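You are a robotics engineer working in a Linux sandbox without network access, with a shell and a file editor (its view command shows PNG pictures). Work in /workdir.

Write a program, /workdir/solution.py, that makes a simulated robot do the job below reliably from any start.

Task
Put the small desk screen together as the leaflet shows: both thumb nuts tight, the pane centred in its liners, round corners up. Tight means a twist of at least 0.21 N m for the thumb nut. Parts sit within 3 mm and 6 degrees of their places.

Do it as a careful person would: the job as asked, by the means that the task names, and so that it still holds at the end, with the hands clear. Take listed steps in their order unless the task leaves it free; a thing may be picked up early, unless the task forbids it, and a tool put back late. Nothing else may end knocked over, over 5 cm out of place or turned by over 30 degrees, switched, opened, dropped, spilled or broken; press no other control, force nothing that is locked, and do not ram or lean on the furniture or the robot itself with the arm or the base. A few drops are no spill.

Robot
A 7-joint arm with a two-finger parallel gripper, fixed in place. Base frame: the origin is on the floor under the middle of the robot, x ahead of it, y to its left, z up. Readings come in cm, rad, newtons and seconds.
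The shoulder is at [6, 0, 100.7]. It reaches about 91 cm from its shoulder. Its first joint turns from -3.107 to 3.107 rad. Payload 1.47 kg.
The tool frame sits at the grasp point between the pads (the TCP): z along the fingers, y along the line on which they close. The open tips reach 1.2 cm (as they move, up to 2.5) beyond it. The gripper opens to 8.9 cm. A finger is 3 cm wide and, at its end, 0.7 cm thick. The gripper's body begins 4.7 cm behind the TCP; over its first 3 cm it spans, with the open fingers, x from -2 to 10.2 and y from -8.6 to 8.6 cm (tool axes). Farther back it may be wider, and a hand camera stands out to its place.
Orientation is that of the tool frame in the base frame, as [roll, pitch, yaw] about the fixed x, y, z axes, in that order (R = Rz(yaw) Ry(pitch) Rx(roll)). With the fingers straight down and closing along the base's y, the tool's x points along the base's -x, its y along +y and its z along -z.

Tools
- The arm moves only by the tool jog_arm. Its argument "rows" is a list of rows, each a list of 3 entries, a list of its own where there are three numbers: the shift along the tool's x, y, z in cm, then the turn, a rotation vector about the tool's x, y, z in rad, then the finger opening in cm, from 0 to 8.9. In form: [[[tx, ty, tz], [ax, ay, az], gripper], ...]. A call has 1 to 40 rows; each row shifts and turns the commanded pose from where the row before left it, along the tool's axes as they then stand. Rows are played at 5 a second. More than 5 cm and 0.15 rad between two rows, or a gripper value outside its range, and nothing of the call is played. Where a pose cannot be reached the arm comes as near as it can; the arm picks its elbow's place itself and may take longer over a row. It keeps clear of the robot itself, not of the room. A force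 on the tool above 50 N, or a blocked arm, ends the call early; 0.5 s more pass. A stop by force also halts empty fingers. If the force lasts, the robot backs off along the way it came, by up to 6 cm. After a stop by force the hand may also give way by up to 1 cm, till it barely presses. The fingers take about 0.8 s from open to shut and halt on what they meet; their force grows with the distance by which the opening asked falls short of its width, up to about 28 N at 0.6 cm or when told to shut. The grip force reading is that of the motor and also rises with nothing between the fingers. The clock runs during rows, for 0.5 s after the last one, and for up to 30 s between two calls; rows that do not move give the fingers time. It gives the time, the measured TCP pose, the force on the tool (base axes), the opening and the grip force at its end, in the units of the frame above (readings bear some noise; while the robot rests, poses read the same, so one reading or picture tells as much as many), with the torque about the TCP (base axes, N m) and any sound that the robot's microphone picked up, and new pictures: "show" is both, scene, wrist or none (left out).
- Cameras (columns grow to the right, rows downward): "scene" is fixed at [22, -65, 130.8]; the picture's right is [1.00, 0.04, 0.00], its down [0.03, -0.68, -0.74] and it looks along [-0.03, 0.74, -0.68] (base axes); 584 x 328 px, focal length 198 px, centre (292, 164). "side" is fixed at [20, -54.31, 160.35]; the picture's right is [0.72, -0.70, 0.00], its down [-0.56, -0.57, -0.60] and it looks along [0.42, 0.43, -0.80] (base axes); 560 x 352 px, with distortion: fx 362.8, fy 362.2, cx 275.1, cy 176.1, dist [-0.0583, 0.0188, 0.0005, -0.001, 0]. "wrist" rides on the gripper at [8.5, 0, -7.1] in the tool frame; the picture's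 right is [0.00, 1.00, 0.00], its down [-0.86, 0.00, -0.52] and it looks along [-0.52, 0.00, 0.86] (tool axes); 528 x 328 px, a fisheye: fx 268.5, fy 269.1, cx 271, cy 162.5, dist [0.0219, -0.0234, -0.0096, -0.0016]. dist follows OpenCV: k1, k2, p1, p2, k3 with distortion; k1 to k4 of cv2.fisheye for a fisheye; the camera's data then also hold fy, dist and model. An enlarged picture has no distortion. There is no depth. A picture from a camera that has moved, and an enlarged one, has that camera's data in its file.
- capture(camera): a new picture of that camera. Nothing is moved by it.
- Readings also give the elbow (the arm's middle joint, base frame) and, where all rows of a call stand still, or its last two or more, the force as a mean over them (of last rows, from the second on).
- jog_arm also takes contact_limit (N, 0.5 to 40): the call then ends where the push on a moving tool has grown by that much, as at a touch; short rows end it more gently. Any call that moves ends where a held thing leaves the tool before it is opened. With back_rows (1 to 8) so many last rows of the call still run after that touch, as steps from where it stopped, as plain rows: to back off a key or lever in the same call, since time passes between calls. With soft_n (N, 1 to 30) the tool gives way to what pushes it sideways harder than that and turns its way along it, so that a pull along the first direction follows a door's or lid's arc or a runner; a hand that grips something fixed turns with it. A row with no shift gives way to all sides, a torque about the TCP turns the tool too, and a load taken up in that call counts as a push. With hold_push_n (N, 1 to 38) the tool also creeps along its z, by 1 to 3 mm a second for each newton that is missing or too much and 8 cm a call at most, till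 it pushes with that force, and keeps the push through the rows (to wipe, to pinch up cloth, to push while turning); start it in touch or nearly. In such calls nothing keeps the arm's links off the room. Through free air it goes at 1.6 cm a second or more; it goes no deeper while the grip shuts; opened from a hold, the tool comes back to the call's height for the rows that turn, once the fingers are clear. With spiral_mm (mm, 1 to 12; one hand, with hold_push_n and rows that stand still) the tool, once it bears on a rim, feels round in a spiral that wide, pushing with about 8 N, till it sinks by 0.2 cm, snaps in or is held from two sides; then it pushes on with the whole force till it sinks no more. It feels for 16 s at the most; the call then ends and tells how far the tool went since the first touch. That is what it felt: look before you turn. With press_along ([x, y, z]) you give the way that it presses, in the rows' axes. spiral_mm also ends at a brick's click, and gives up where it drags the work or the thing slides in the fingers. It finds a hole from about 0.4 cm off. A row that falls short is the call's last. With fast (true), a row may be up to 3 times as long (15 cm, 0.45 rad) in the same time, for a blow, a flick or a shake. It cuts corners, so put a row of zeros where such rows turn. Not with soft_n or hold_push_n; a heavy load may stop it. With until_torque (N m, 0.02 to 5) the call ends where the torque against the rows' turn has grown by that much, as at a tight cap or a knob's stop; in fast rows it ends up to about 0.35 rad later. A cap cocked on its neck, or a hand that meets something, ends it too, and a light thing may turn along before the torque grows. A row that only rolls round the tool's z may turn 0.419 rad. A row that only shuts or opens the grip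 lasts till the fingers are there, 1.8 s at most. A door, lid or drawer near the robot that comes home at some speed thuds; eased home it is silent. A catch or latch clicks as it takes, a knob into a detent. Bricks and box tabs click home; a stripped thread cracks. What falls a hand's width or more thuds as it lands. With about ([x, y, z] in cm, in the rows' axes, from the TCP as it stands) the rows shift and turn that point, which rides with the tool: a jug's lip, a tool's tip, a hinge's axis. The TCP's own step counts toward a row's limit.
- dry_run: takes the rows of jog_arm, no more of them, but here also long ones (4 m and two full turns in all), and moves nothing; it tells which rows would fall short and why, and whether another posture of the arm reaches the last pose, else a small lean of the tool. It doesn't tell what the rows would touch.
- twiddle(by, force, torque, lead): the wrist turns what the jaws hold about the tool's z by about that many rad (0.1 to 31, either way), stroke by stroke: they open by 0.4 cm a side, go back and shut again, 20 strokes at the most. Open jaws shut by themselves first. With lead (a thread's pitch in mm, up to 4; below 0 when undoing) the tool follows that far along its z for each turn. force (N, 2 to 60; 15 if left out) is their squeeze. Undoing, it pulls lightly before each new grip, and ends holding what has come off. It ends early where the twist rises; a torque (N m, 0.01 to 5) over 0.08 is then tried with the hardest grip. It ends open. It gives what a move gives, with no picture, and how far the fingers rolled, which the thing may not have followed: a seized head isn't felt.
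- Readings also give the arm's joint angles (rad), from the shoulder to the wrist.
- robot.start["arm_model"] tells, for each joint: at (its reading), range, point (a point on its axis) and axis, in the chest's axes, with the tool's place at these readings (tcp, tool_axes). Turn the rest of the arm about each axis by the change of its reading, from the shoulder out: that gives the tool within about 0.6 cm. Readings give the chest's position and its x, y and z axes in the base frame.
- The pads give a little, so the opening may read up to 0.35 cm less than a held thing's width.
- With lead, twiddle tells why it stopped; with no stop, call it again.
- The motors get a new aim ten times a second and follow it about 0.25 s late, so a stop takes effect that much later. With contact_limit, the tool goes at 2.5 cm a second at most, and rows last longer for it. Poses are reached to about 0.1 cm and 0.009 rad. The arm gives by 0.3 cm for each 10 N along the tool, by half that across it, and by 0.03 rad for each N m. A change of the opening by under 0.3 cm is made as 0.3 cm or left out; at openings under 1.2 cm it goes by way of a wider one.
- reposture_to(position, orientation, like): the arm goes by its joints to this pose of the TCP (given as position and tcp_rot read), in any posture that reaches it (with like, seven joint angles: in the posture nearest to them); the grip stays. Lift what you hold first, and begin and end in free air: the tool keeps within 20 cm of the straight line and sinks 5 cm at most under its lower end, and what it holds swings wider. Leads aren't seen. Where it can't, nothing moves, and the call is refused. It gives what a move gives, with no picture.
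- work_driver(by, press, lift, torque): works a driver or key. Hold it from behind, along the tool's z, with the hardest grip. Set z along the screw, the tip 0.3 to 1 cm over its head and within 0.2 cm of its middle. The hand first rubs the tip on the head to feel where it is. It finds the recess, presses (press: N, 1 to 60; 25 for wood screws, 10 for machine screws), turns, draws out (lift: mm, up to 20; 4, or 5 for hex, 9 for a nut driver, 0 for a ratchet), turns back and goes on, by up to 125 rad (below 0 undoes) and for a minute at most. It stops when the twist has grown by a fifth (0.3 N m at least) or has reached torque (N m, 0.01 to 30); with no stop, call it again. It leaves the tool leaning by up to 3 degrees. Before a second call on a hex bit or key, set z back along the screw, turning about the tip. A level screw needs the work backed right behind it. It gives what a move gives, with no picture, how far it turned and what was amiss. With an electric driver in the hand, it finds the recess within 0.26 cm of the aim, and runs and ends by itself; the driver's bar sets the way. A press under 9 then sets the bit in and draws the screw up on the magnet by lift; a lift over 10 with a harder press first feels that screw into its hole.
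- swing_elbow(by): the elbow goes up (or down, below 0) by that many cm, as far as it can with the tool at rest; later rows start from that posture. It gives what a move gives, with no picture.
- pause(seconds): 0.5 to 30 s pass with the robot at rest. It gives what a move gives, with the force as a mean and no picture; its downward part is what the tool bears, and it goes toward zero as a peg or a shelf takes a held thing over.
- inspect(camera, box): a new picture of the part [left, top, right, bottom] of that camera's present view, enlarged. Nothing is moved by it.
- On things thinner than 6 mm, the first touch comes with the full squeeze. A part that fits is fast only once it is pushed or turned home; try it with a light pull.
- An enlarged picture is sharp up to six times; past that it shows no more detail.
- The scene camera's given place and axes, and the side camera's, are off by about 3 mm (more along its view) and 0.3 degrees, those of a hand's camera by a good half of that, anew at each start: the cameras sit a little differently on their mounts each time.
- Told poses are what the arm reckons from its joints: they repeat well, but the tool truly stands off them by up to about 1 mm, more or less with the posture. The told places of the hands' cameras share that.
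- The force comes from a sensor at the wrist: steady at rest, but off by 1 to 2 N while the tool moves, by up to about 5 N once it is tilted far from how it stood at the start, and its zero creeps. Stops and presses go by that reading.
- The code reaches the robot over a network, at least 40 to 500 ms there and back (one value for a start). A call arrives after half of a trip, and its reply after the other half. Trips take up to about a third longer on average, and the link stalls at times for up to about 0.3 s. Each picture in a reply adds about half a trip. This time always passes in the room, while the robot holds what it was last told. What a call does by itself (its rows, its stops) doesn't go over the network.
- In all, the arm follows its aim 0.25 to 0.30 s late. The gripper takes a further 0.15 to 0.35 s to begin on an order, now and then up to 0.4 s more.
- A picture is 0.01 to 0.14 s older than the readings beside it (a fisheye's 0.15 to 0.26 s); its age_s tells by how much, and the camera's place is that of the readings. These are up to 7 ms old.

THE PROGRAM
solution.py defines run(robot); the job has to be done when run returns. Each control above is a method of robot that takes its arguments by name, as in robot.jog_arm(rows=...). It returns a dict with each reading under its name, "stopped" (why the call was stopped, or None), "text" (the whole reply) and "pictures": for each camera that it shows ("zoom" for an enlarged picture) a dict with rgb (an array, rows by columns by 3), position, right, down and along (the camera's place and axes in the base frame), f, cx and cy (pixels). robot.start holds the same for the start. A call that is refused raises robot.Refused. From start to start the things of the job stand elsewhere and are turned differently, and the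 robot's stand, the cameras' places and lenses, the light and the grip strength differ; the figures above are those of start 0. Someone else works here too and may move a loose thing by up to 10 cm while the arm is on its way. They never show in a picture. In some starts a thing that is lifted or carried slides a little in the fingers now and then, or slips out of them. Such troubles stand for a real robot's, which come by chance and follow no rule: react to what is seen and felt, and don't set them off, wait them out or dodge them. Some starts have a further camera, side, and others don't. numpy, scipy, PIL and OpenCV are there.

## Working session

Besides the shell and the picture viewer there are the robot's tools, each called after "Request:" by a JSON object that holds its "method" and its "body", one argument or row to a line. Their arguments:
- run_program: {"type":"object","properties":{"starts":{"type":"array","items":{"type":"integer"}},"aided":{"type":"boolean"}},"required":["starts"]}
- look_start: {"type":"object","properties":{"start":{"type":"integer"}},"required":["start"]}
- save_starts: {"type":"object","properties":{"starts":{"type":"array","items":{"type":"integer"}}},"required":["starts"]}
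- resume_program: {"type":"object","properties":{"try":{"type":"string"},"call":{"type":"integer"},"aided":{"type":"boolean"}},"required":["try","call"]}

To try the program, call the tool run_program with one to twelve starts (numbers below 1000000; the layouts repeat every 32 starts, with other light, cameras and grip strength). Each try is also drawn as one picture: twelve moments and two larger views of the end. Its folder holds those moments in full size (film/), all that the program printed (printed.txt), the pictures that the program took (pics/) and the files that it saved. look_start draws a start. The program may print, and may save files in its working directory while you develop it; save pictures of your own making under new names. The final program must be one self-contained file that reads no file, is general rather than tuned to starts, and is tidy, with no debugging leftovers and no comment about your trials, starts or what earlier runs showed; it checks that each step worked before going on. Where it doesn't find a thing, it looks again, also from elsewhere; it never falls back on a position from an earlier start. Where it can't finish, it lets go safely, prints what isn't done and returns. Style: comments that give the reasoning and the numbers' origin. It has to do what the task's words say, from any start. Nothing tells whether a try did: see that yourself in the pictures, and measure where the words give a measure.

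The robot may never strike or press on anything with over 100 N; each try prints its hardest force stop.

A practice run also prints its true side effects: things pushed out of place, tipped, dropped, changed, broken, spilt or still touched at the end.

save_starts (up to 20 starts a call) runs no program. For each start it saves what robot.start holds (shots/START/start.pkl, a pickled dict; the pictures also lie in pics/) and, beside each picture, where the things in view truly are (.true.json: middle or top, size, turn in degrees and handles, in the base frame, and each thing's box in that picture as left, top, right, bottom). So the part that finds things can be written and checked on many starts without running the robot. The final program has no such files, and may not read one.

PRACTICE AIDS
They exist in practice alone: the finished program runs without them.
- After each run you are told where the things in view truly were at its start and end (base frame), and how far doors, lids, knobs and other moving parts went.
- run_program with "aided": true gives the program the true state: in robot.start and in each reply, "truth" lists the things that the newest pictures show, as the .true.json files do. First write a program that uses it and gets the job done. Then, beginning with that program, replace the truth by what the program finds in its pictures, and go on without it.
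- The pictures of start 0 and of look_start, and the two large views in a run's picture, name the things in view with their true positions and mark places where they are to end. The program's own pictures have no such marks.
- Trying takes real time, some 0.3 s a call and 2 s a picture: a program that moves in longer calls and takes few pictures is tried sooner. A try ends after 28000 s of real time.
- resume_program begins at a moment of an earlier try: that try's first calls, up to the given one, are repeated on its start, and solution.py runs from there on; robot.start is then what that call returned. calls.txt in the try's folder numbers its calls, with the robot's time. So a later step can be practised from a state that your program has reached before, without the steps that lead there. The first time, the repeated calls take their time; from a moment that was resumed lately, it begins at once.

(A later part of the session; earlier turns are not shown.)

```bash
cd /workdir && cat src/c_arm.py src/d_scene.py
```

```text
# ------------------------------------------------------------------ the arm

OPEN = 8.9


class Arm:
    """Moves the tool to poses of the base frame and takes pictures with the hand's camera."""

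    def __init__(self, robot):
        self.robot = robot
        self.opening = OPEN
        self.note(robot.start)
        self.aim = self.tool.copy()
        told = robot.start["pictures"]["wrist"]
        axes = np.array([told["right"], told["down"], told["along"]], float).T
        self.lens = Picture(told, pose(told["position"], rotvec(axes)))
        self.mount = inv(self.tool) @ self.lens.pose
        model = robot.start["arm_model"]
        joints, tcp = np.array(model["point"]), np.array(model["tcp"])
        self.shoulder = np.array(robot.start["chest position"]) + joints[1]
        self.span = norm(joints[3] - joints[1]) + norm(joints[5] - joints[3])
        wrist = np.array(model["tool_axes"]) @ (joints[5] - tcp)
        self.wrist_aside, self.wrist_back = norm(wrist[:2]), -wrist[2]

    def note(self, reply):
        self.reply = reply
        self.tool = np.eye(4)
        self.tool[:3, :3] = Rotation.from_euler("xyz", reply["tcp_rot"]).as_matrix()
        self.tool[:3, 3] = reply["position"]
        self.width = reply["width"]
        self.force = np.array(reply["wrist_force"], float)
        return reply

    def spare(self, T):
        """Reach left over at a pose (cm). The wrist circles the tool's axis, and takes the
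        place on that circle that is nearest to the shoulder."""
        s = carry(inv(T), self.shoulder)
        return self.span - np.hypot(norm(s[:2]) - self.wrist_aside, s[2] + self.wrist_back)

    def wind(self, T):
        """The last joint's angle from its end of travel, 0 to 2 pi. It is the side of the tool on
        which the elbow lies, and that stands about 25 cm above the shoulder."""
        elbow = carry(inv(T), self.shoulder + 25 * UP)
        return np.arctan2(elbow[1], elbow[0]) % FULL

    def bearing(self, T):
        return np.arctan2(T[1, 3] - self.shoulder[1], T[0, 3] - self.shoulder[0])

    def reaches(self, T, lift, spare=0.7):
        """Whether a pose, and the place `lift` above it, are in reach with room for corrections."""
        return min(self.spare(T), self.spare(raised(T, lift))) > spare

    def leaning(self, T, point, lift):
        """T leaned toward the robot about `point`, as little as its reach needs and 0.1 rad at most."""
        axis = pose(turn=UP * self.bearing(T))[:3, 1]
        poses = [swung(T, point, -axis * tilt) for tilt in np.arange(0, 0.101, 0.005)]
        return next((T for T in poses if self.reaches(T, lift, 0.45)), poses[-1])

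    def within_reach(self, T, spare):
        """T drawn in toward the robot, on its level, until that much reach is left over."""
        inward = pose(-0.1 * np.array([np.cos(self.bearing(T)), np.sin(self.bearing(T)), 0]))
        for _ in range(400):
            if self.spare(T) >= spare:
                break
            T = inward @ T
        return T

    def path(self, start, goal, step, wind=None):
        """Poses on the way to `goal`, straight as far as the reach allows, with a soft start and stop.

        The hand turns the way round that keeps the last joint in its range, or that arrives at
        `wind`. A small turn may overrun the range; the arm makes up for that with its elbow.
        """
        now = np.pi - self.reply["joint angles"][6]
        now += wrap(self.wind(start) - now)
        if wind is None:
            turn = wrap(self.wind(goal) - now)
            wind = now + turn if abs(turn) < 0.3 and abs(now + turn - np.pi) < np.pi + 0.3 else self.wind(goal)
        rough = wind - now + wrap(self.bearing(goal) - self.bearing(start))
        yaw = rough + wrap(heading(goal @ inv(start)) - rough)
        tilt = rotvec(inv(start) @ pose(turn=(0, 0, -yaw)) @ goal)
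        shift = goal[:3, 3] - start[:3, 3]
        # 0.11 rad a row, sped up by 0.3 in mid-way, stays under the limit of 0.15 rad.
        count = int(np.ceil(max(norm(shift) / step, (abs(yaw) + norm(tilt)) / 0.11, 1)))
        spare = min(1.0, self.spare(start), self.spare(goal)) - 0.05
        poses = []
        for t in np.arange(1, count + 1) / count:
            t -= 0.3 * np.sin(2 * np.pi * t) / (2 * np.pi)
            T = pose(turn=(0, 0, yaw * t)) @ start @ pose(turn=tilt * t)
            T[:3, 3] = start[:3, 3] + shift * t
            poses.append(self.within_reach(T, spare))
        return poses

    def play(self, poses, **options):
        """Plays a list of poses. True if all were played, False if a touch ended it."""
        for first in range(0, len(poses), 40):
            rows = []
            for T in poses[first:first + 40]:
                row = inv(self.aim) @ T
                rows.append([row[:3, 3].tolist(), rotvec(row).tolist(), self.opening])
                self.aim = T
            reply = self.note(self.robot.jog_arm(rows=rows, **options))
            if "out of reach" in reply["text"]:
                self.aim = self.tool.copy()
                raise Trouble("the arm fell short of a pose")
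            if reply["stopped"]:
                self.aim = self.tool.copy()
                if "left the tool" in reply["stopped"]:
                    raise Trouble("the part slipped out of the fingers")
                return False
        return True

    def move(self, goal, via=(), wind=None, guard=None):
        """A move through free air; with `guard` it is slow, and a push of that many N ends it."""
        options = {"contact_limit": guard} if guard else {}
        for T in [*via, goal]:
            if self.spare(T) < 0.15:
                raise Trouble("a pose is out of reach")
            poses = self.path(self.aim, T, 0.5 if guard else 3.0, wind)
            if not self.play(poses + poses[-1:] * (T is goal), **options):
                raise Trouble("a move was stopped: %s" % self.reply["stopped"])
        # Rows are relative, so keep the reckoned aim tied to the readings. These scatter round
        # the aim by up to 0.1 cm; only a part of so small a difference is taken over.
        off = inv(self.aim) @ self.tool
        part = 1.0 if norm(off[:3, 3]) > 0.25 or norm(rotvec(off)) > 0.02 else 0.25
        self.aim = self.aim @ pose(part * off[:3, 3], part * rotvec(off))

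    def settle(self, goal, point):
        """Comes closer to `goal` than a plain move: `point` (tool frame) to within 0.3 mm sideways.

        The arm ignores steps under 0.1 cm, so each correction is made as a hop from above.
        """
        wanted = carry(goal, point)
        self.move(raised(goal, 0.25), guard=8)
        self.play([pose(wanted - carry(raised(self.tool, -0.25), point)) @ raised(self.aim, -0.25)] * 2)
        for _ in range(3):
            miss, turn = wanted - carry(self.tool, point), rotvec(goal @ inv(self.tool))
            log('   settle', miss, np.degrees(turn))  # DEV
            if norm(miss[:2]) < 0.03 and abs(turn[2]) < 0.004:
                break
            aim = swung(pose(0.7 * miss) @ self.aim, wanted, 0.7 * turn)
            self.play([raised(aim, 0.25), aim, aim])

    def feel(self, depth, limit):
        """Goes down by `depth`, or until it is pushed back by `limit` N; short rows stop gently."""
        count = int(np.ceil(depth / 0.15))
        self.play([raised(self.aim, -depth * k / count) for k in range(1, count + 1)], contact_limit=limit)

    def grip(self, opening):
        self.opening = float(opening)
        self.play([self.aim] * 2)
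        return self.width

    def rise(self, height, guard=None):
        """Goes straight up by `height`, or as far as the reach allows."""
        while height > 0.2 and self.spare(raised(self.aim, height)) < 0.3:
            height -= 0.2
        if height > 0.2:
            self.move(raised(self.aim, height), guard=guard)

    def unwind(self):
        """Moves close to the robot can wind the first and third joints up against each other, and a
        steep lean can flip the wrist. The arm then goes by its joints to a plain posture, high up."""
        angles = self.reply["joint angles"]
        if abs(angles[2]) < 1.3 and abs(angles[4]) < 1.8 and angles[5] > -0.3:
            return
        with contextlib.suppress(Trouble):
            self.rise(8)
            self.move(self.within_reach(raised(self.aim, self.shoulder[2] + 10 - self.aim[2, 3]), 20))
        bearing = self.bearing(self.tool)
        T = grasp(self.tool[:3, 3], bearing, OPEN)
        with contextlib.suppress(self.robot.Refused):
            self.note(self.robot.reposture_to(
                position=T[:3, 3].tolist(), like=[bearing, 0, 0, 1.8, 0, 1.5, 0],
                orientation=Rotation.from_matrix(T[:3, :3]).as_euler("xyz").tolist()))
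            self.aim = self.tool.copy()

    def calibrate(self):
        """Finds the camera's true place on the hand from the open fingers. True if they were seen well."""
        picture = Picture(self.robot.capture(camera="wrist")["pictures"]["wrist"], self.tool @ self.mount)
        fit = locate(finger_outline(self.width), [self.tool], [picture], grid(np.eye(3), (0.9, 0.9, 0.9), 0.1),
                     0.1, (0.3, 0.3, 0.3, 0.003, 0.003, 0.003))
        log('CAL', ps(inv(self.tool) @ fit.pose), fit.share)  # DEV
        if fit.share > 0.75:
            self.mount = inv(fit.pose) @ picture.pose
        return fit.share > 0.75

    def picture(self, points=None, blockers=()):
        """The hand camera's whole view, or the part of it round `points`, enlarged."""
        if points is None:
            data = self.robot.capture(camera="wrist")["pictures"]["wrist"]
        else:
            pixels = self.lens.project(points, self.tool @ self.mount)
            low, high = pixels.min(0), pixels.max(0)
            # 88 px is a sixth of the width, past which enlarging shows no more.
            half = np.clip((high - low).max() / 2, 44, self.lens.size.min() // 2)
            middle = np.clip((low + high) / 2, half, self.lens.size - half)
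            frame = [int(v) for v in (*(middle - half), *(middle + half))]
            data = self.robot.inspect(camera="wrist", box=frame)["pictures"]["zoom"]
        picture = Picture(data, self.tool @ self.mount, blockers)
        picture.tool, picture.width = self.tool, self.width  # DEV
        picture.cover(fingers(round(self.width, 1)), self.tool)
        return picture


# ------------------------------------------------------------------ finding things

DESK = 75.0
# How far a fit may stray from its start (cm, rad): a thing on a level top, and one that may lie askew.
RESTING = (2, 2, 0.25, 0.004, 0.004, 0.3)
FALLEN = (1, 1, 0.5, 0.08, 0.08, 0.3)
# Shares of an outline that lie on edges: a right fit has 0.8 to 1, a chance one seldom over 0.65.
LIKELY, SURE, VERY_SURE = 0.55, 0.68, 0.78
# How far a part may slide down between the pads and still be held: about half of the depth of its grasp.
SLIDE = {CLAMP: 3.0, NUT: 0.6, LINER: 1.0, PANE: 2.5}


class Thing:
    def __init__(self, shape, T):
        self.shape, self.pose = shape, T
        self.middle = carry(T, shape.middle)


def search_step(shape):
    """The scan's step for a small part: about as wide as the gaps between its edges."""
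    return 0.6 if shape is CLAMP else 0.3


class Scene:
    """What is known of the desk, and the ways to look at it and to move over it."""

    def __init__(self, arm):
        self.arm = arm
        self.plate = self.tray = self.pane = None
        self.backdrop = np.inf
        self.loose = []
        self.mounted = []  # (shape, pose on the plate)
        self.placed = None  # a part that was put in and has yet to pass its check
        self.load = None  # its pose is that of the tool in the held part's frame
        self.last_place = None  # of the part that was last missed or let go

    def assembly(self):
        return joined(PLATE.name, [(PLATE, np.eye(4))] + self.mounted)

    def unmounted(self):
        held = self.load is not None and self.load.shape is PANE
        return [thing for thing in (*self.loose, self.placed, None if held else self.pane) if thing]

    def known(self):
        things = self.unmounted()
        if self.plate is not None:
            things += [Thing(shape, self.plate @ T) for shape, T in [(PLATE, np.eye(4))] + self.mounted]
            things.append(Thing(RIM, self.tray))
        return things

    def free_spots(self, margin):
        """Level places on the tray, and on the desk toward the plate, that far from all that is known."""
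        between = (self.tray[:3, 3] + self.plate[:3, 3]) / 2 - (5, 0, 0)
        spots = np.vstack([carry(self.tray, grid(LEVEL, (6, 6), 3)), between + grid(LEVEL, (8, 12), 4)])
        spots[:, 2] = self.tray[2, 3]
        for thing in self.known():
            spots = spots[thing.shape.distance(carry(inv(thing.pose), spots)) > margin]
        return spots - TRAY_FLOOR * UP * (TRAY.distance(carry(inv(self.tray), spots)) > 1)[:, None]

    # ---- moving about

    def hand(self, tool, opening):
        """The shapes that move with the tool, each with its pose; a load also where it may slide to."""
        shapes = [(fingers(round(opening, 1)), tool), (BODY, tool)]
        if self.load:
            shape, T = self.load.shape, tool @ inv(self.load.pose)
            shapes += [(shape, T), (shape, raised(T, -SLIDE[shape]))]
        return shapes

    def room(self, tool, opening, but=None):
        """Distance from the hand at this pose, with its load, to the nearest known thing."""
        points = [carry(thing.pose, thing.shape.points[::3]) for thing in self.known()
                  if thing is not but and norm(thing.middle - tool[:3, 3]) < thing.shape.radius + 25]
        if not points:
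            return np.inf
        return min(shape.distance(carry(inv(T), np.vstack(points))).min() for shape, T in self.hand(tool, opening))

    def in_front(self, tool):
        """Whether the hand stays clear of the leaflet and the other things behind the work."""
        return carry(tool, BODY.corners)[:, 0].max() < self.backdrop

    def travel(self, goal, wind=None):
        """Goes to `goal` up, across and down.

        A load is carried as low as the things on the way allow, where a fall harms least: 2 cm clears
        the tray's rim and the plate, 4 cm the studs, 9.5 cm the clamps with their liners, 22.5 cm the pane.
        """
        arm = self.arm
        if not self.load:
            arm.unwind()
        for height in (2, 4, 6, 9.5, 22.5) if self.load else (9.5, 22.5):
            ends = []
            for T in (arm.aim, goal):
                low = min(lowest(*part) for part in self.hand(T, arm.width))
                ends.append(arm.within_reach(raised(T, max(0, DESK + height - low)), 0.4))
            if min(self.room(T, arm.width) for T in arm.path(*ends, 2.0, wind)) > 0.8:
                break
        if self.load: log('   carry at', height)  # DEV
        if norm(ends[0][:3, 3] - arm.aim[:3, 3]) > 0.3:
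            arm.move(ends[0])
        arm.move(ends[1], wind=wind)
        if norm(ends[1][:3, 3] - goal[:3, 3]) > 0.1:
            arm.move(goal, guard=8)

    def view(self, target, distance, side=None, slant=0.0, aside=0.0):
        """Aims the camera at `target` from the bearing `side`, `slant` off the vertical, then steps `aside`.

        It looks from nearer to the robot where that is out of reach, and from higher where there is no room.
        """
        arm = self.arm
        if not self.load:
            # The fingers show in the picture: they are kept out of the target's way.
            arm.opening = 1.5 if aside else OPEN
        outward = arm.bearing(pose(target))
        way = pose(turn=UP * (outward if side is None else side))
        eye = target + carry(way, (distance * np.sin(slant), 0, distance * np.cos(slant)))
        for _ in range(60):
            along = (target - eye) / norm(target - eye)
            right = np.cross(along, way[:3, 0])
            right /= norm(right)
            camera = pose(eye)
            camera[:3, :3] = np.c_[right, np.cross(along, right), along]
            tool = camera @ pose((aside, 0, 0)) @ inv(arm.mount)
            if arm.spare(tool) < 1.0:
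                eye = eye - (np.cos(outward), np.sin(outward), 0.3)
            elif self.room(tool, OPEN) < 2.0:
                eye = eye + 2 * UP
            else:
                break
        self.travel(tool)

    def picture(self, points=None, blockers=()):
        """A picture, with what the hand holds among the things that hide others."""
        return self.arm.picture(points, [*blockers, *self.hand(self.arm.tool, OPEN)[2:3]])

    # ---- the big things

    def sweep(self, first):
        """Wide pictures of the places `first`, then of the desk within reach, each with its middle.

        Some look across from the side, since the upright pane is only a line from above.
        """
        views = [(place, None) for place in first]
        for bearing, across in ((0, 0), (-0.65, 1), (0.5, 0), (-0.4, 0), (0.6, -1), (-0.9, 1), (0, 1), (0.9, 0)):
            place = self.arm.shoulder + (70 if across else 57) * np.array([np.cos(bearing), np.sin(bearing), 0])
            views.append((place, bearing + across * 2.2 if across else None))
        for place, side in views:
            target = np.r_[place[:2], DESK]
            if side is None:
                self.view(target, 42)
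            else:
                self.view(target + 6 * UP, 42, side, 0.65)
            yield target, self.picture()

    def find_big(self, shapes, first=()):
        """Poses of big things; each is found in a wide picture and confirmed from another place."""
        found = {}
        for target, wide in self.sweep(first):
            for shape in shapes:
                if shape in found:
                    continue
                turns = np.pi if shape in (TRAY, PANE) else FULL
                # The pane's rack holds it 1.2 cm over the desk, and the plate has 0.2 cm feet.
                rest = pose(UP * {PANE: 1.2, TRAY: 0}.get(shape, 0.2))
                fit = search(shape, [rest], [wide], target, (28, 34), 1.5, turns, RESTING, 6)[0]
                show(shape.name, wide, (shape, fit))  # DEV
                if fit.share > SURE:
                    fit = self.confirm(shape, fit.pose)
                    if fit.share > VERY_SURE:
                        found[shape] = fit.pose
            if len(found) == len(shapes):
                return [found[shape] for shape in shapes]
        raise Lost("not found: " + ", ".join(shape.name for shape in shapes if shape not in found))

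    def facing(self, T):
        """The bearing of that side of an upright pane which is turned to the robot's front."""
        front = np.r_[self.arm.shoulder[:2] + (30, 0), 0] - T[:3, 3]
        return heading(T) + QUARTER * np.sign(T[:2, 1] @ front[:2])

    def confirm(self, shape, T):
        """The fit of a big thing near the pose T, in a closer picture."""
        if shape is PANE:
            self.view(carry(T, shape.middle), 34, self.facing(T), 0.7)
        else:
            self.view(carry(T, shape.middle), 33)
        picture = self.picture(shape.frame(T, 1.5),
                               [(thing.shape, thing.pose) for thing in self.unmounted() if thing.shape is not shape])
        starts = turned(shape, T, [-0.04, 0, 0.04] + [np.pi] * (shape not in (TRAY, PANE)))
        fit = locate(shape, starts, [picture], grid(picture.sight_axes(T), (1.7, 1.7, 0.9), 0.4), 0.4, RESTING)
        show(shape.name, picture, (shape, fit))  # DEV
        return fit

    def find_again(self, shape, T):
        """The pose of a big thing that stood at T and may have been moved since."""
        fit = self.confirm(shape, T)
        return fit.pose if fit.share > VERY_SURE else self.find_big([shape], [T[:3, 3]] * (shape is not PANE))[0]

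    def survey(self):
        """Sets the camera right, and finds the plate, the pane, and the tray with the small parts."""
        if not any(self.arm.calibrate() for _ in self.sweep(())):
            raise Trouble("the camera does not show the fingers")
        self.plate, tray, pane = self.find_big([PLATE, TRAY, PANE])
        self.pane = Thing(PANE, pane)
        # The leaflet's stand begins 13 to 15 cm behind the plate's middle.
        self.backdrop = self.plate[0, 3] + 14
        self.last_place = tray[:3, 3]
        self.survey_tray(tray)

    def survey_tray(self, tray=None):
        """Finds the parts that stand on the tray, and first the tray itself unless its pose is given."""
        if tray is None:
            self.loose = [thing for thing in self.loose
                          if TRAY.distance(carry(inv(self.tray), [thing.pose[:3, 3]]))[0] > 1]
            tray = self.find_again(TRAY, raised(self.tray, -TRAY_FLOOR))
        # The plate's small details tell the desk's height better than the rim does.
        self.tray = flat(*tray[:2, 3], self.plate[2, 3] - 0.2 + TRAY_FLOOR, heading(tray))
        self.view(self.tray[:3, 3], 30)
        picture = self.picture(TRAY.frame(self.tray, 1))
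        for shape, ((upright, period), *_) in RESTS.items():
            if self.missing(shape):
                fits = self.sifted(shape, search(shape, [upright], [picture], self.tray[:3, 3], (14, 14),
                                                 search_step(shape), period, RESTING))[:self.missing(shape)]
                show(shape.name, picture, *[(shape, f) for f in fits])  # DEV
                self.loose += [Thing(shape, fit.pose) for fit in fits if fit.share > SURE]

    def missing(self, shape):
        """How many of the two parts of this shape are not accounted for."""
        return 2 - sum(thing.shape is shape for thing in (*self.known(), self.load) if thing)

    # ---- small parts that were moved or have fallen

    def loose_ones(self, shape):
        """The loose parts of a shape. One that is missing is looked for first: it may lie in the way."""
        if self.missing(shape):
            self.hunt(shape)
        things = [thing for thing in self.loose if thing.shape is shape]
        if not things:
            raise Lost("no %s was found" % shape.name)
        return things

    def hunt(self, shape):
        examined = []
        for place in self.sightings(shape):
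            if all(norm((place - other)[:2]) > 2 for other in examined):
                examined.append(place)
                fit = self.examine(shape, place)
                if fit and fit.share > SURE:
                    # So small a lean is the fit's own error.
                    T = flat(*fit.pose[:3, 3], heading(fit.pose)) if lean(fit.pose) < 0.06 else fit.pose
                    self.loose.insert(0, Thing(shape, T))
                    return

    def sightings(self, shape):
        """Places where a part may lie: its last one, then whatever looks like it in views of 28 cm
        squares round there, of the tray and the plate, and farther and farther off."""
        near = self.last_place
        yield near
        rings = [near + circle(radius, 0, n=n) for radius, n in ((18, 5), (36, 9))]
        for x, y, _ in (near, self.tray[:3, 3], self.plate[:3, 3], *rings[0], *rings[1]):
            centre = np.array([x, y, self.tray[2, 3]])
            # The desk's front edge lies some 20 cm before the plate, so 35 cm before the backdrop.
            if not self.backdrop - 40 < x < self.backdrop:
                continue
            self.view(centre, 30)
            picture = self.picture(centre + box(-14, 14, -14, 14, 0, 1))
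            for thing in self.known():
                picture.ignore(thing.shape, thing.pose)
            for rests in (RESTS[shape][:1], RESTS[shape][1:]):
                fits = self.unknown(shape, [picture], centre, 14, rests)
                show('hunt', picture, *[(shape, f) for f in fits[:2]])  # DEV
                yield from (carry(fit.pose, shape.middle) for fit in fits[:2] if fit.share > LIKELY)

    def unknown(self, shape, pictures, centre, span, rests):
        """Fits round `centre` that are not those of known things, the best first."""
        return self.sifted(shape, [fit for rest, period in rests for fit in search(
            shape, [rest], pictures, centre, (span, span), search_step(shape), period, FALLEN, 2 + span // 2)])

    def sifted(self, shape, fits):
        """The fits, the best first, but for those that lie on a known part, in one or under the desk."""
        def clashes(T, thing):
            if thing.shape is shape and norm((carry(T, shape.middle) - thing.middle)[:2]) < 1.3:
                return True
            return np.mean(thing.shape.distance(carry(inv(thing.pose) @ T, shape.points)) < -0.3) > 0.15

        return sorted((fit for fit in fits if lowest(shape, fit.pose) > self.tray[2, 3] - 1.2
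                       and not any(clashes(fit.pose, thing) for thing in self.known())), key=lambda fit: -fit.share)

    def examine(self, shape, place):
        """The best fit within 4 cm of a place, in close pictures from the left and the right.

        The two views tell the height, too: the part may lie on the desk, the tray, the plate or a
        clamp's flange, or stand on a stud or in a slot.
        """
        centre = np.r_[place[:2], self.tray[2, 3]]
        near = [(thing.shape, thing.pose) for thing in self.known()
                if thing.shape in SLIDE and norm(thing.middle - centre) < 12]
        pictures = []
        for aside in (7, -7):
            # The hand is turned alike for both, so that the camera's error is the same in them.
            self.view(centre + UP, 23, aside=aside)
            reach = 4 + shape.radius
            pictures.append(self.picture(centre + box(-reach, reach, -reach, reach, 0, 4), near))
        rests = [(raised(rest, height), period) for rest, period in RESTS[shape] for height in (-0.1, 0.7)]
        if norm((centre - self.plate[:3, 3])[:2]) < PLATE.radius:
            upright, period = RESTS[shape][0]
            rests += [(raised(upright, height), period) for height in (1.4, 2.1, 3.2, 5.0, 6.2)]
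        fits = self.unknown(shape, pictures, centre, 4, rests)
        if fits and fits[0].share < VERY_SURE:
            tilted = [tilt_to_fit(shape, fit, pictures, search_step(shape) / 2) for fit in fits[:5]]
            fits = self.sifted(shape, fits + tilted)
        for picture in pictures: show('examine', picture, *[(shape, f) for f in fits[:1]])  # DEV
        return fits[0] if fits else None
```

```bash
cd /workdir && cat src/e_job.py
```

```text
# ------------------------------------------------------------------ the job

# How a part can shift (cm) and turn (rad) in the fingers, in the tool's axes. The flat pads let it
# turn about their closing line alone. Of the pane, the camera sees only the top edge.
HELD = np.array([0.5, 0.03, 0.5, 0.008, 0.15, 0.008])
HELD_PANE = np.array([0.01, 0.03, 0.01, 0.001, 0.001, 0.008])
# What each part measures between the pads, where it is taken.
WIDTH = {CLAMP: 3.3, NUT: 2.8, LINER: 2.2, PANE: 0.6}
# A liner's home in its clamp, and the pane's on the plate.
POCKET = pose((0, SLOT_Y, SLOT_FLOOR))
PANE_HOME = pose((0, STUD_Y + SLOT_Y, PLATE_TOP + SLOT_FLOOR + LINER_FLOOR))
# Fingertips at the height LIPS on a liner stay 0.2 cm over the clamp when it is home. That is a weak
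# hold, so it is taken deeper by PROUD, and let go that much early; it slides the rest by itself.
LIPS, PROUD = CLAMP_TOP - SLOT_FLOOR + 0.2, 0.8
# The studs are M8, of 1.25 mm pitch, and a nut comes to rest on one 0.75 cm above the flange.
THREAD, PITCH = 0.75, 0.125
# N m: a tenth over the 0.21 that is asked for. Pads that squeeze with 20 N slip on the nut at about 0.25.
TIGHT = 0.23
# Where a part meets a rim it is tried on these rings round its place, across a slot first. Their step
# is about the play of the fits, and the last is as wide as a measure can be off.
HOPS = [hop for k in (1, 2, 3) for hop in sorted(circle(0.1 * k, 0, n=4 * k), key=lambda hop: abs(hop[0]))]
# Where a fallen part is taken to be turned up: (point, bearing of the closing line, width), in its frame.
HANDLES = {CLAMP: [((0, SLOT_Y, 2.4), 0, 3.3), ((0, SLOT_Y, 3.2), QUARTER, 3.6)],
           NUT: [((0, 0, z), a, 2.8) for z in (0.6, 1.1) for a in np.arange(12) * np.pi / 12],
           LINER: [((0, 0, 3.4), 0, 2.2), ((0, 0, 4.0), QUARTER, 1.9), ((0, 0, 1.0), 0, 2.2)]}


def pinch(shape, G):
    """What a shape measures between the pads, 3 cm wide, with the tool at G in its frame."""
    x, y, z = carry(inv(G), shape.points).T
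    return 2 * abs(y[(abs(x) < 1.5) & (abs(z) < 2.4)]).max(initial=0)


class Hand:
    """Takes parts, puts them down and knows how they sit in the fingers."""

    def __init__(self, arm, scene):
        self.arm, self.scene = arm, scene
        self.width = 0.0
        self.source = None  # the tool's pose when it took the held part
        self.missed = []  # its poses in the grasps that failed

    @property
    def hold(self):
        """The tool's pose in the frame of the part that it holds."""
        return self.scene.load.pose

    def fit_hold(self, picture, slide=0.0, freedom=1.0):
        """The held part's fit, as far as `slide` below where it should hang: its share and the hold."""
        shape, hold, tool = self.scene.load.shape, self.hold, self.arm.tool
        # The height of the pane's edge shows only in its apparent width: it is tried step by step.
        loose, pitch, step = (HELD_PANE, 0, 0.3) if shape is PANE else (HELD, freedom * (0.3 + slide / 4), 1.0)
        loose = loose * (freedom, 1, freedom, 1, freedom, 1)
        T, axes, pads = tool @ inv(hold), abs(hold[:3, :3]), (0, 0, 1.5)
        slack = np.r_[axes @ loose[:3], axes @ loose[3:]]
        starts = [raised(swung(T, carry(tool, pads), tool[:3, 1] * angle), -drop)
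                  for drop in np.arange(0, slide + 0.01, step) for angle in grid([[1]], [pitch], 0.05)[:, 0]]
        fit = locate(PINCHED_LINER if shape is LINER else shape, starts, [picture],
                     grid(T[:3, :3].T, 1.8 * slack[:3], 0.15), 0.15, slack, 5, carry(hold, pads))
        show('held', picture, (shape, fit))  # DEV
        return fit.share, inv(fit.pose) @ tool

    def check_hold(self):
        """Measures how the part sits in the fingers: it may have slid or turned between them."""
        arm, load = self.arm, self.scene.load

        def look(margin):
            if load.shape is PANE:
                return arm.picture(carry(arm.tool, box(-4, 9, -4, 4, -1, 3)))
            return arm.picture(load.shape.frame(arm.tool @ inv(load.pose), margin))

        picture = look(1.2)
        share, hold = self.fit_hold(picture)
        if load.shape is LINER:
            # Black between dark fingers, it shows few edges: only a clear change is believed.
            kept, _ = self.fit_hold(picture, freedom=0.05)
            if share < kept + 0.12:
                share, hold = max(share, kept), load.pose
        if share < VERY_SURE:
            share_slid, hold_slid = self.fit_hold(look(1.2 + SLIDE[load.shape]), SLIDE[load.shape])
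            if share_slid > share + 0.12:
                share, hold = share_slid, hold_slid
        if share < LIKELY:
            raise Trouble("the %s is not seen in the fingers" % load.shape.name)
        change = inv(load.pose) @ hold  # DEV
        log('   in hand change', change[:3, 3], np.degrees(rotvec(change)))  # DEV
        load.pose = hold

    def take(self, shape, T, G, width):
        """Comes down on the part at T, with the tool at G in the part's frame, and shuts the fingers."""
        arm, tool = self.arm, T @ G
        self.missed.append(tool)
        # As nearly straight down as it can while the pads stay parallel to the part's faces.
        way = UP - tool[2, 1] * tool[:3, 1]
        arm.move(pose(way * (arm.aim[2, 3] - tool[2, 3]) / way[2]) @ tool)
        with contextlib.suppress(Trouble):
            arm.move(tool, guard=6)
        # A touch in the last millimetres is that of the tips on what the part lies on.
        if norm((arm.tool - tool)[:3, 3]) > 0.35:
            raise Trouble("the fingers met something on the way to the %s" % shape.name)
        arm.grip(0)
        # The flat pads set the part square to the hand and midway between them.
        hold = G @ pose((inv(tool) @ arm.tool)[:3, 3] * (1, 0, 1))
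        self.width, self.source, self.scene.load = width, arm.tool, Thing(shape, hold)
        # The pads give by up to 0.35 cm.
        if abs(arm.width - width) > 0.4:
            self.let_go(0)
            raise Trouble("the %s is not between the fingers" % shape.name)
        self.missed.pop()

    def strain(self, tool, opening, thing=None):
        """How ill a pose suits to take `thing` or put a part down. Less than 0.6 cm of room counts
        most, then that it failed before; the last joint's ends of travel count least."""
        again = sum(norm((tool - other)[:3, 3]) < 0.5 and norm(rotvec(inv(tool) @ other)) < 0.3
                    for other in self.missed)
        return (2 * max(0, 0.6 - self.scene.room(tool, opening, thing)) + 0.4 * again
                + 0.3 * (not self.scene.in_front(tool)) + 0.05 * abs(np.cos(self.arm.wind(tool) / 2)))

    def let_go(self, rise):
        arm, scene = self.arm, self.scene
        scene.last_place = carry(arm.tool @ inv(self.hold), scene.load.shape.middle)
        scene.load = None
        arm.grip(max(self.width, arm.width) + 1.0)
        arm.rise(rise)

    def set_down(self, tool):
        """Lowers the held part, with the tool at about that pose, until it rests, and lets go."""
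        arm = self.arm
        with contextlib.suppress(Trouble):
            self.scene.travel(arm.within_reach(raised(tool, 1.5 + SLIDE[self.scene.load.shape]), 0.3))
        arm.feel(max(0, arm.aim[2, 3] - tool[2, 3]) + 1, 4)
        self.let_go(7)

    def put_back(self):
        """Brings the held part back: the pane into its rack, any other to a free spot."""
        scene, shape = self.scene, self.scene.load.shape
        self.arm.rise(5, guard=20)
        if shape is PANE:
            # The rack's slots are 3 cm deep.
            self.swing(self.source)
            self.lower(scene.pane.pose, 3, 1.3, gap=1.2)
            self.let_go(7)
            return
        scene.survey_tray()
        middle = carry(self.source @ inv(self.hold), shape.middle)
        tools = [self.source] + [pose((spot - middle) * (1, 1, 0)) @ self.source
                                 for spot in scene.free_spots(shape.radius + 1)]
        self.set_down(min(tools, key=lambda tool: self.strain(tool, OPEN) + 9 * (not self.arm.reaches(tool, 7))))

    def fetch(self, shape, grasps, clear):
        """Takes a loose part. `grasps` are (cost, tool pose in the part's frame) pairs.

        The hand stops `clear` above it for a last look, as someone may have moved it.
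        """
        arm, scene = self.arm, self.scene
        opening = WIDTH[shape] + 1.2
        for _ in range(5):
            things = scene.loose_ones(shape)
            options = [(cost + self.strain(thing.pose @ G, opening, thing), thing, G)
                       for thing in things for cost, G in grasps if arm.reaches(thing.pose @ G, clear + 1)]
            _, thing, G = min(options, key=lambda option: option[0], default=(0, things[0], None))
            # One that has fallen over goes first, as does one that no grasp gets at.
            if lean(things[0].pose) > 0.25:
                self.turn_up(things[0])
            elif G is None or scene.room(thing.pose @ G, opening, thing) < -0.15:
                self.turn_up(thing)
            else:
                break
        else:
            raise Trouble("the %s cannot be stood up within reach" % shape.name)
        arm.opening = opening
        scene.travel(raised(thing.pose @ G, clear))
        picture = scene.picture(shape.frame(thing.pose, 1.5))
        starts = turned(shape, thing.pose, [0] if shape is NUT else [-0.1, 0, 0.1])
        fit = locate(shape, starts, [picture], grid(picture.sight_axes(thing.pose), (1, 1, 0.5), 0.2), 0.2,
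                     (1, 1, 0.1, 0.004, 0.004, 0.001 if shape is NUT else 0.2))
        show(shape.name, picture, (shape, fit))  # DEV
        scene.loose.remove(thing)
        scene.last_place = thing.middle
        if fit.share < SURE:
            raise Trouble("the %s is not where it was seen" % shape.name)
        self.take(shape, fit.pose, G, WIDTH[shape])
        arm.rise(1.0, guard=12)

    def turn_up(self, thing):
        """Stands a part up on a free spot; where that takes two moves, this is the first."""
        arm, scene, shape = self.arm, self.scene, thing.shape
        scene.loose.remove(thing)
        scene.last_place = thing.middle
        G, goal = self.plan_turn(thing)
        log('   turn up', ps(thing.pose), 'tool', ps(thing.pose @ G), '->', ps(goal @ G))  # DEV
        arm.opening = pinch(shape, G) + 1.4
        scene.travel(arm.within_reach(raised(thing.pose @ G, 5), 0.4))
        self.take(shape, thing.pose, G, pinch(shape, G))
        arm.rise(shape.radius + 2, guard=12)
        self.set_down(goal @ G)

    def plan_turn(self, thing):
        """A grasp for a fallen part and a pose to put it down in, turned about the closing line.

        The hand can't lie flat on the desk, so it leans one way to take the part and the other way to
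        put it down. Best is a grasp that leans little and has the handle deep between the pads.
        """
        arm, shape = self.arm, thing.shape

        def over_floor(T, G, width, fall=0.0):
            floor = lowest(shape, T) - fall
            return (lowest(fingers(width), T @ G) > floor + 0.2 and lowest(BODY, T @ G) > floor + 1.2
                    and abs((T @ G)[2, 1]) < 0.6)

        def cost(T, G):
            """The hand leans best across the arm: along it, it needs more reach or a stretched wrist."""
            tool = T @ G
            if not arm.reaches(tool, 6):
                return np.inf
            along = tool[:2, 2] @ (np.cos(arm.bearing(tool)), np.sin(arm.bearing(tool)))
            return self.strain(tool, pinch(shape, G) + 1.4) + 0.5 * abs(along) + abs(tool[2, 1])

        spots = [pose(spot, UP * yaw) for spot in self.scene.free_spots(shape.radius + 1.5)
                 for yaw in np.arange(8) * np.pi / 4]
        for rest, _ in RESTS[shape]:
            options = []
            for (point, bearing, width), side, tilt, aside, depth in itertools.product(
                    HANDLES[shape], (QUARTER, -QUARTER), np.arange(0, FULL, 0.07), (-0.9, 0, 0.9), (0.3, 0.6, 1)):
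                G = grasp(point, bearing + side, width, tilt) @ pose((aside, 0, depth))
                # The nut is so low that a leaning finger meets the desk first, and it falls the rest.
                if (over_floor(thing.pose, G, width) and over_floor(rest, G, width, 1.2 * (shape is NUT))
                        and pinch(shape, G) < width + 1):
                    steep = max((T @ G)[2, 2] for T in (thing.pose, rest))
                    options.append((cost(thing.pose, G) + 1.5 * steep - min(depth, 1.5 - abs(aside)), G))
            for total, G in sorted(options, key=lambda option: option[0])[:12]:
                # Of the spots that suit, one near the robot, where it can take the part in any way.
                costs = [cost(spot @ rest, G) + 0.02 * norm(spot[:3, 3] - arm.shoulder) for spot in spots]
                if total + min(costs, default=np.inf) < np.inf:
                    return G, spots[np.argmin(costs)] @ rest
        raise Trouble("the fallen %s cannot be turned up" % shape.name)

    def swing(self, goal):
        """Carries the pane to above `goal`, so far in front of the leaflet that its ends can swing round."""
        arm = self.arm
        # The liners stand 8.2 cm over the desk, and the rack less.
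        height = DESK + 9 + SLIDE[PANE] + self.hold[2, 3]
        ends = [arm.within_reach(raised(T, height - T[2, 3]), 0.8) for T in (arm.aim, goal)]
        front = self.scene.backdrop - PANE_HALF - 1
        arm.move(ends[1], via=[pose((min(0, front - T[0, 3]), 0, 0)) @ T for T in ends])

    def two_views(self, hover, aside, points, blockers=()):
        """Pictures of a place from both sides of a hovering pose, with the hand turned as it will
        be when it puts the part in: the camera's error is then the same for part and place."""
        pictures = []
        for side in (1, -1):
            T = self.arm.within_reach(hover @ pose((0, side * aside, 0)), 0.4)
            if pictures:
                self.arm.move(T)
            else:
                self.scene.travel(T)
            pictures.append(self.scene.picture(points, blockers))
        return pictures

    def lower(self, home, entry, within, gap=0.6):
        """Puts the held part in at `home`, or a hop beside it, and returns the place where it went in.

        It begins to engage `entry` above its home, and is lined up `gap` above that. It counts as in
        once it meets firm ground `within` cm of its height there.
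        """
        arm, places, deepest = self.arm, [home], np.inf
        for _ in HOPS:
            place = places.pop(0)
            # Anew each time: a touch on a rim can turn the part between the pads.
            self.check_hold()
            goal = arm.leaning(place @ self.hold, place[:3, 3], entry + gap + 0.25)
            arm.move(arm.within_reach(raised(goal, max(arm.aim[2, 3] - goal[2, 3], entry + gap)), 0.3))
            arm.settle(raised(goal, entry + gap), inv(self.hold)[:3, 3])
            left = self.sink(goal, entry)
< truncated lines 277-400 >
... leave the clamp 0.15 cm a side. With one edge on a rib it is rolled by 0.08 rad."""
        arm, home = self.arm, self.scene.placed.pose
        picture = self.look_at_placed(6.5)
        shifts = grid(picture.sight_axes(home), (0.31, 0.31, 0.5), 0.15)
        fits = {roll: locate(CLAMP, [home @ pose(UP * 1.7 * abs(roll), (0, roll, 0))], [picture], shifts, 0.15,
                             (0.3, 0.3, 0.3, 0.01, 0.01, 0.03)) for roll in (0, -0.08, 0.08)}
        roll = max(fits, key=lambda roll: fits[roll].share)
        show('placed', picture, (CLAMP, fits[roll]))  # DEV
        log('   rolls', {r: round(f.share, 2) for r, f in fits.items()})  # DEV
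        log('   PLACED off', ps(inv(home) @ fits[roll].pose))  # DEV
        picture.blockers.append((CLAMP, fits[roll].pose))
        plate = fit_near(PLATE, self.scene.plate, [picture], carry(seat, 2 * UP))
        self.require(fits[roll].share > 0.6 and plate.share > LIKELY)
        if not roll:
            return True
        # Lifted clear of the rib, it is turned about the stud toward its low side, less each time.
        self.take_again(home, WIDTH[CLAMP] + 1.8)
        turn = -np.sign(roll) * 0.02 * 0.7 ** (self.scene.placed.mends - 1)
        arm.rise(0.5, guard=12)
        arm.move(swung(arm.aim, home[:3, 3], UP * turn), guard=10)
        arm.feel(1.5, 5)
        self.scene.placed.pose = home @ pose(turn=UP * turn)
        self.hand.let_go(0)
        return False

    # ---- 2: a thumb nut on each stud

    def put_nut(self, seat):
        arm, scene, hand = self.arm, self.scene, self.hand
        # Down to the collar; in a tight spot higher up, or with the pads off its middle.
        hand.fetch(NUT, [(tilt + 0.4 * (z + abs(x)), pose(turn=UP * side) @ grasp((x, 0, z + tilt), 0, WIDTH[NUT], tilt))
                         for side in np.arange(12) * np.pi / 6 for tilt in (0, 0.1, 0.2)
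                         for x, z in ((0, 0.35), (0, 0.8), (-0.8, 0.35), (0.8, 0.35))], 3.5)
        clamp = scene.plate @ seat
        # The nut is round, so the hand is free to turn its camera to the robot's side, off the leaflet.
        side = -QUARTER if clamp[0, 1] > 0 else QUARTER
        scene.load.pose = pose(turn=UP * (side - np.arctan2(hand.hold[1, 0], hand.hold[0, 0]))) @ hand.hold
        pictures = hand.two_views(raised(clamp @ hand.hold, 7.2), 3, carry(clamp, box(-3.5, 3.5, -3, 3, 0, 2.5)))
        clamp = measure(CLAMP, clamp, pictures, UP)
        for picture in pictures:
            picture.blockers.append((CLAMP, raised(clamp, -0.25)))
        stud = measure(STUD, clamp, pictures, 2 * UP, span=0.15, turn=0.001)
        hand.lower(raised(stud, FLANGE + THREAD), STUD_TOP - FLANGE - THREAD, 0.3)
        self.release(raised(stud, FLANGE))

    def check_nut(self, _):
        """Turns the nut until it is tight, and looks that it is down on the flange."""
        placed = self.scene.placed
        clamp = (CLAMP, raised(placed.pose, -FLANGE - 0.25))
        placed.pose[:2, 3] = self.fit_placed(clamp)[:2, 3]
        tight = self.screw_down()
        self.fit_placed(clamp)
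        if tight and placed.height < 0.3:
            return True
        # One that spins without going down never took the thread; one that jams is undone by a turn.
        self.require(tight or placed.height < THREAD - 0.15)
        if tight:
            self.twiddle(-FULL)
        return False

    def screw_down(self):
        """True once the twist has risen to TIGHT, within twice the turns that the thread needs.

        It goes stroke by stroke, so that each begins on the stud's axis, at the nut's height, and with
        the camera on the robot's side.
        """
        stroke = 1.8
        for _ in range(int(2 * THREAD / PITCH * FULL / stroke)):
            stopped = self.twiddle(stroke)
            if stopped and "twist" not in stopped:
                raise Trouble("the nut was not turned: %s" % stopped)
            if stopped:
                # Once more: a grip across the knurl's corners brings a twist of its own.
                self.twiddle(stroke)
                return True
        return False

    def twiddle(self, angle):
        """Turns the nut by its disc, and tells why that ended early, if it did."""
        arm, placed = self.arm, self.scene.placed
        base = placed.pose[:3, 3] + UP * min(placed.height, THREAD)
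        # The stroke lies next to the nearer end of the last joint's travel, 0.3 rad short of it.
        wind = 2.1 if arm.wind(arm.tool) < np.pi else FULL - 0.3
        tool = grasp(base + 0.7 * UP, arm.bearing(placed.pose) + np.pi + wind, WIDTH[NUT])
        tool = arm.leaning(tool, base, 0)
        arm.opening = WIDTH[NUT] + 1
        if norm((tool - arm.aim)[:3, 3]) > 1.5:
            self.scene.travel(tool, wind)
        else:
            arm.move(tool, wind=wind)
        # A firm squeeze: pads that slip on the knurl would hide the rising twist.
        reply = arm.note(self.robot.twiddle(by=angle, lead=np.sign(angle) * 10 * PITCH, force=25, torque=TIGHT))
        arm.aim = arm.tool.copy()
        placed.height = max(0.0, placed.height - angle / FULL * PITCH)
        return reply["stopped"]

    # ---- 3: a liner in each clamp

    def put_liner(self, seat):
        arm, scene, hand = self.arm, self.scene, self.hand
        clamp = scene.plate @ seat
        # By its ends, with the camera on the robot's side; leaning only if the reach needs it.
        side = -QUARTER if clamp[0, 1] > 0 else QUARTER
        tilt = next((t for t in np.arange(0, 0.4, 0.02)
                     if arm.reaches(clamp @ POCKET @ grasp((0, 0, LIPS), side, WIDTH[LINER], t), 3.5)), 0.4)
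        # The pads are 1.2 cm wider than the liner, so in a tight spot they can sit off its middle.
        hand.fetch(LINER, [(t - tilt + 0.3 * abs(y), grasp((0, y, LIPS - PROUD + 1.3 * t), way, WIDTH[LINER], t))
                           for way in (-QUARTER, QUARTER) for t in tilt + np.arange(0, 0.2, 0.04)
                           for y in (0, -0.8, 0.8)], 4)
        if hand.hold[1, 0] * side < 0:
            scene.load.pose = pose(turn=UP * np.pi) @ hand.hold
        entry = CLAMP_TOP - SLOT_FLOOR
        pictures = hand.two_views(raised(clamp @ POCKET @ hand.hold, entry + SLIDE[LINER] + 0.8), 3.2,
                                  carry(clamp, box(-2.5, 2.5, 2, 8.5, 1, 7)), [(NUT, raised(clamp, FLANGE))])
        clamp = measure(CLAMP, clamp, pictures, (0, SLOT_Y, 6))
        home = raised(hand.lower(raised(clamp @ POCKET, PROUD), entry - PROUD, 0.4), -PROUD)
        scene.load.pose = raised(hand.hold, LIPS - lowest(fingers(WIDTH[LINER]), hand.hold))
        self.release(home)

    def check_liner(self, _):
        """A liner that still stands proud is taken by its lips and pushed home."""
        placed = self.scene.placed
        self.fit_placed((CLAMP, placed.pose @ inv(POCKET)))
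        if placed.height < 0.22:
            return True
        self.take_again(raised(placed.pose, placed.height), WIDTH[LINER] + 1.2)
        self.arm.feel(placed.height + 0.8, 15)
        self.hand.let_go(0)
        return False

    # ---- 4: the pane into the liners

    def plan_pane(self, T):
        """A grasp for the pane, which stands at T, and the way round in which it goes onto the plate.

        It is taken by the middle of its top edge, as deep as the hand's body allows. Where the reach needs
        it the hand leans along the edge, away from its bulky camera side; at 0.8 rad the tips still hold 2.5 cm.
        """
        arm, options = self.arm, []
        for tilt, side, way in itertools.product(np.arange(0, 0.81, 0.04), (0, np.pi), (0, np.pi)):
            depth = min(lowest(BODY, grasp((0, 0, 0), 0, WIDTH[PANE], -tilt)) - 1.2, 5.0)
            # The pads' middle, 2 cm above the tips, stays over the centre of gravity.
            G = grasp((2 * np.tan(tilt) * np.cos(side), 0, PANE_TOP - depth), side, WIDTH[PANE], -tilt)
            seat = PANE_HOME @ pose(turn=UP * way)
            ends = [T @ G, self.scene.plate @ seat @ G]
            short = max(0, 1 - min(arm.spare(raised(tool, 5.5)) for tool in ends))
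            # Reach counts most, then an upright hand, then a short turn well within the last joint's range.
            winds = np.array([arm.wind(tool) for tool in ends])
            options.append((2 * short + tilt + 0.05 * (np.ptp(winds) + abs(winds - np.pi).max()), G, seat))
        return min(options, key=lambda option: option[0])[1:]

    def fetch_pane(self):
        """Lifts the pane out of its rack, and returns its seat on the plate."""
        arm, scene = self.arm, self.scene
        T = scene.find_again(PANE, scene.pane.pose)
        scene.pane = Thing(PANE, T)
        G, seat = self.plan_pane(T)
        # A last look from just above it and a little to one side, where the camera sees its face.
        arm.opening = 3.5
        hover = raised(T @ G, PANE_TOP + 1 - lowest(fingers(3.5), G))
        scene.travel(arm.within_reach(max((hover @ pose((0, y, 0)) for y in (-2.5, 2.5)), key=arm.spare), 0.4))
        picture = scene.picture()
        fit = locate(PANE, turned(PANE, T, (-0.02, 0, 0.02)), [picture], grid([T[:3, 1]], [0.6], 0.2), 0.2,
                     (0.03, 0.5, 0.1, 0.02, 0.004, 0.03))
        show('pane_near', picture, (PANE, fit))  # DEV
        log('   vs expected', ps(inv(T) @ fit.pose), 'tilt', np.degrees(np.pi - lean(G)))  # DEV
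        if fit.share < LIKELY:
            raise Trouble("the pane is not where it was")
        self.hand.take(PANE, fit.pose, G, WIDTH[PANE])
        arm.move(raised(arm.aim, 4.5), guard=15)
        return seat

    def put_pane(self, _):
        scene, hand = self.scene, self.hand
        seat = self.fetch_pane()
        holders = joined("pair of clamps", scene.mounted)
        hand.swing(scene.plate @ seat @ hand.hold)
        pictures = hand.two_views(self.arm.aim, 4.5, holders.frame(scene.plate, 1))
        scene.plate = measure(holders, scene.plate, pictures, carry(PANE_HOME, 3 * UP))
        # The wide gap allows for a pane that hangs a few degrees askew, which the camera can't see.
        home = hand.lower(scene.plate @ seat, LINER_TOP - LINER_FLOOR, 1.3, gap=1.2)
        self.arm.feel(1.5, 7)
        scene.pane = Thing(PANE, home)
        self.release(home, 7)

    def check_pane(self, _):
        """Measures the pane against the plate in one picture from the side, and centres it if need be."""
        arm, scene, home = self.arm, self.scene, self.scene.placed.pose
        scene.view(carry(home, 5 * UP), 36, scene.facing(home), 0.8)
        picture = scene.picture(np.vstack([PANE.frame(home, 2), PLATE.frame(scene.plate, 1)]),
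                                [(joined("holders", scene.mounted), scene.plate)])
        fit = locate(PANE, [home], [picture], grid(home[:3, [0, 2]].T, (3, 1), 0.3), 0.3,
                     (3, 0.2, 0.5, 0.02, 0.03, 0.01))
        show('pane_in', picture, (PANE, fit))  # DEV
        self.require(fit.share > SURE)
        picture.blockers[0] = (PANE, fit.pose)
        plate = measure(scene.assembly(), scene.plate, [picture], PANE_HOME[:3, 3])
        off = inv(home) @ scene.plate @ inv(plate) @ fit.pose
        log('   PANE off', ps(off), np.degrees(rotvec(off)))  # DEV
        # Half of the 0.3 cm that is allowed; the other half is for the error of this measure.
        if abs(off[0, 3]) < 0.15 and off[2, 3] + STUD_X * abs(off[2, 0]) < 0.3:
            return True
        self.take_again(home @ pose((off[0, 3] / 2, 0, 0)), 3.5)
        arm.rise(0.6, guard=15)
        arm.move(pose(-off[0, 3] * home[:3, 0]) @ arm.aim, guard=10)
        arm.feel(1.6 + max(0, off[2, 3]), 8 + 2 * scene.placed.mends)
        self.hand.let_go(7)
        return False

    # ---- the whole

    def empty_hand(self):
        """Puts a part that is still held back, and lifts the open hand."""
        arm, scene, hand = self.arm, self.scene, self.hand
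        if scene.load and (scene.placed or arm.grip(0) < 0.3):
            hand.let_go(0)
        if scene.load:
            hand.put_back()
        arm.grip(min(OPEN, arm.width + 1))
        arm.rise(6)

    def recover(self):
        """Gets back to a known state: an empty hand, and the plate and the tray seen anew."""
        scene = self.scene
        self.empty_hand()
        before, scene.plate = scene.plate, scene.find_again(scene.assembly(), scene.plate)
        if scene.placed and norm((scene.plate - before)[:3, 3]) > 0.4:
            scene.placed.pose = scene.plate @ inv(before) @ scene.placed.pose
        if not scene.placed and len(scene.mounted) < 3 * len(SEATS):
            scene.survey_tray()

    def carry_out(self, put, check, seat):
        """Does one step until its check is passed."""
        trouble, tries = None, 10
        while tries > 0:
            tries -= 1
            try:
                if trouble:
                    self.recover()
                    trouble = None
                if not self.scene.placed:
                    put(seat)
                if check(seat):
                    self.scene.placed = None
                    return
            except Trouble as error:
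                print("Trouble: %s." % error)
                log(self.arm.reply['text'].replace('\n', ' | '))  # DEV
                trouble = error
                # A search of the whole desk is worth one repeat, no more.
                tries -= 4 * isinstance(error, Lost)
        raise trouble or Trouble("the part could not be made to sit right")

    def steps(self):
        """(name, put, check, seat, what is then mounted on the seat) in the leaflet's order."""
        kinds = ((self.put_clamp, self.check_clamp, CLAMP, np.eye(4)),
                 (self.put_nut, self.check_nut, NUT, pose(UP * FLANGE)),
                 (self.put_liner, self.check_liner, LINER, POCKET))
        return [("%s %d" % (shape.name, k + 1), put, check, seat, [(shape, seat @ place)])
                for put, check, shape, place in kinds for k, seat in enumerate(SEATS)
                ] + [("pane", self.put_pane, self.check_pane, None, [])]

    def stop_safely(self):
        arm = self.arm
        try:
            self.empty_hand()
        except (Trouble, self.robot.Refused):
            # The part can't be brought back: it is lowered until it rests, and left there.
            if self.scene.load:
                arm.feel(15, 5)
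            arm.grip(OPEN)
            arm.rise(8)


def run(robot):
    job = Job(robot)
    steps = job.steps()
    try:
        steps = dev_stage(job, steps)  # DEV
        job.scene.survey()
        while steps:
            _, put, check, seat, mounted = steps[0]
            job.carry_out(put, check, seat)
            job.scene.mounted += mounted
            steps.pop(0)
        print("The screen is put together.")
    except (Trouble, robot.Refused) as error:
        print("Stopped: %s. Not done: %s." % (error, ", ".join(step[0] for step in steps)))
        with contextlib.suppress(Trouble, robot.Refused):
            job.stop_safely()
```

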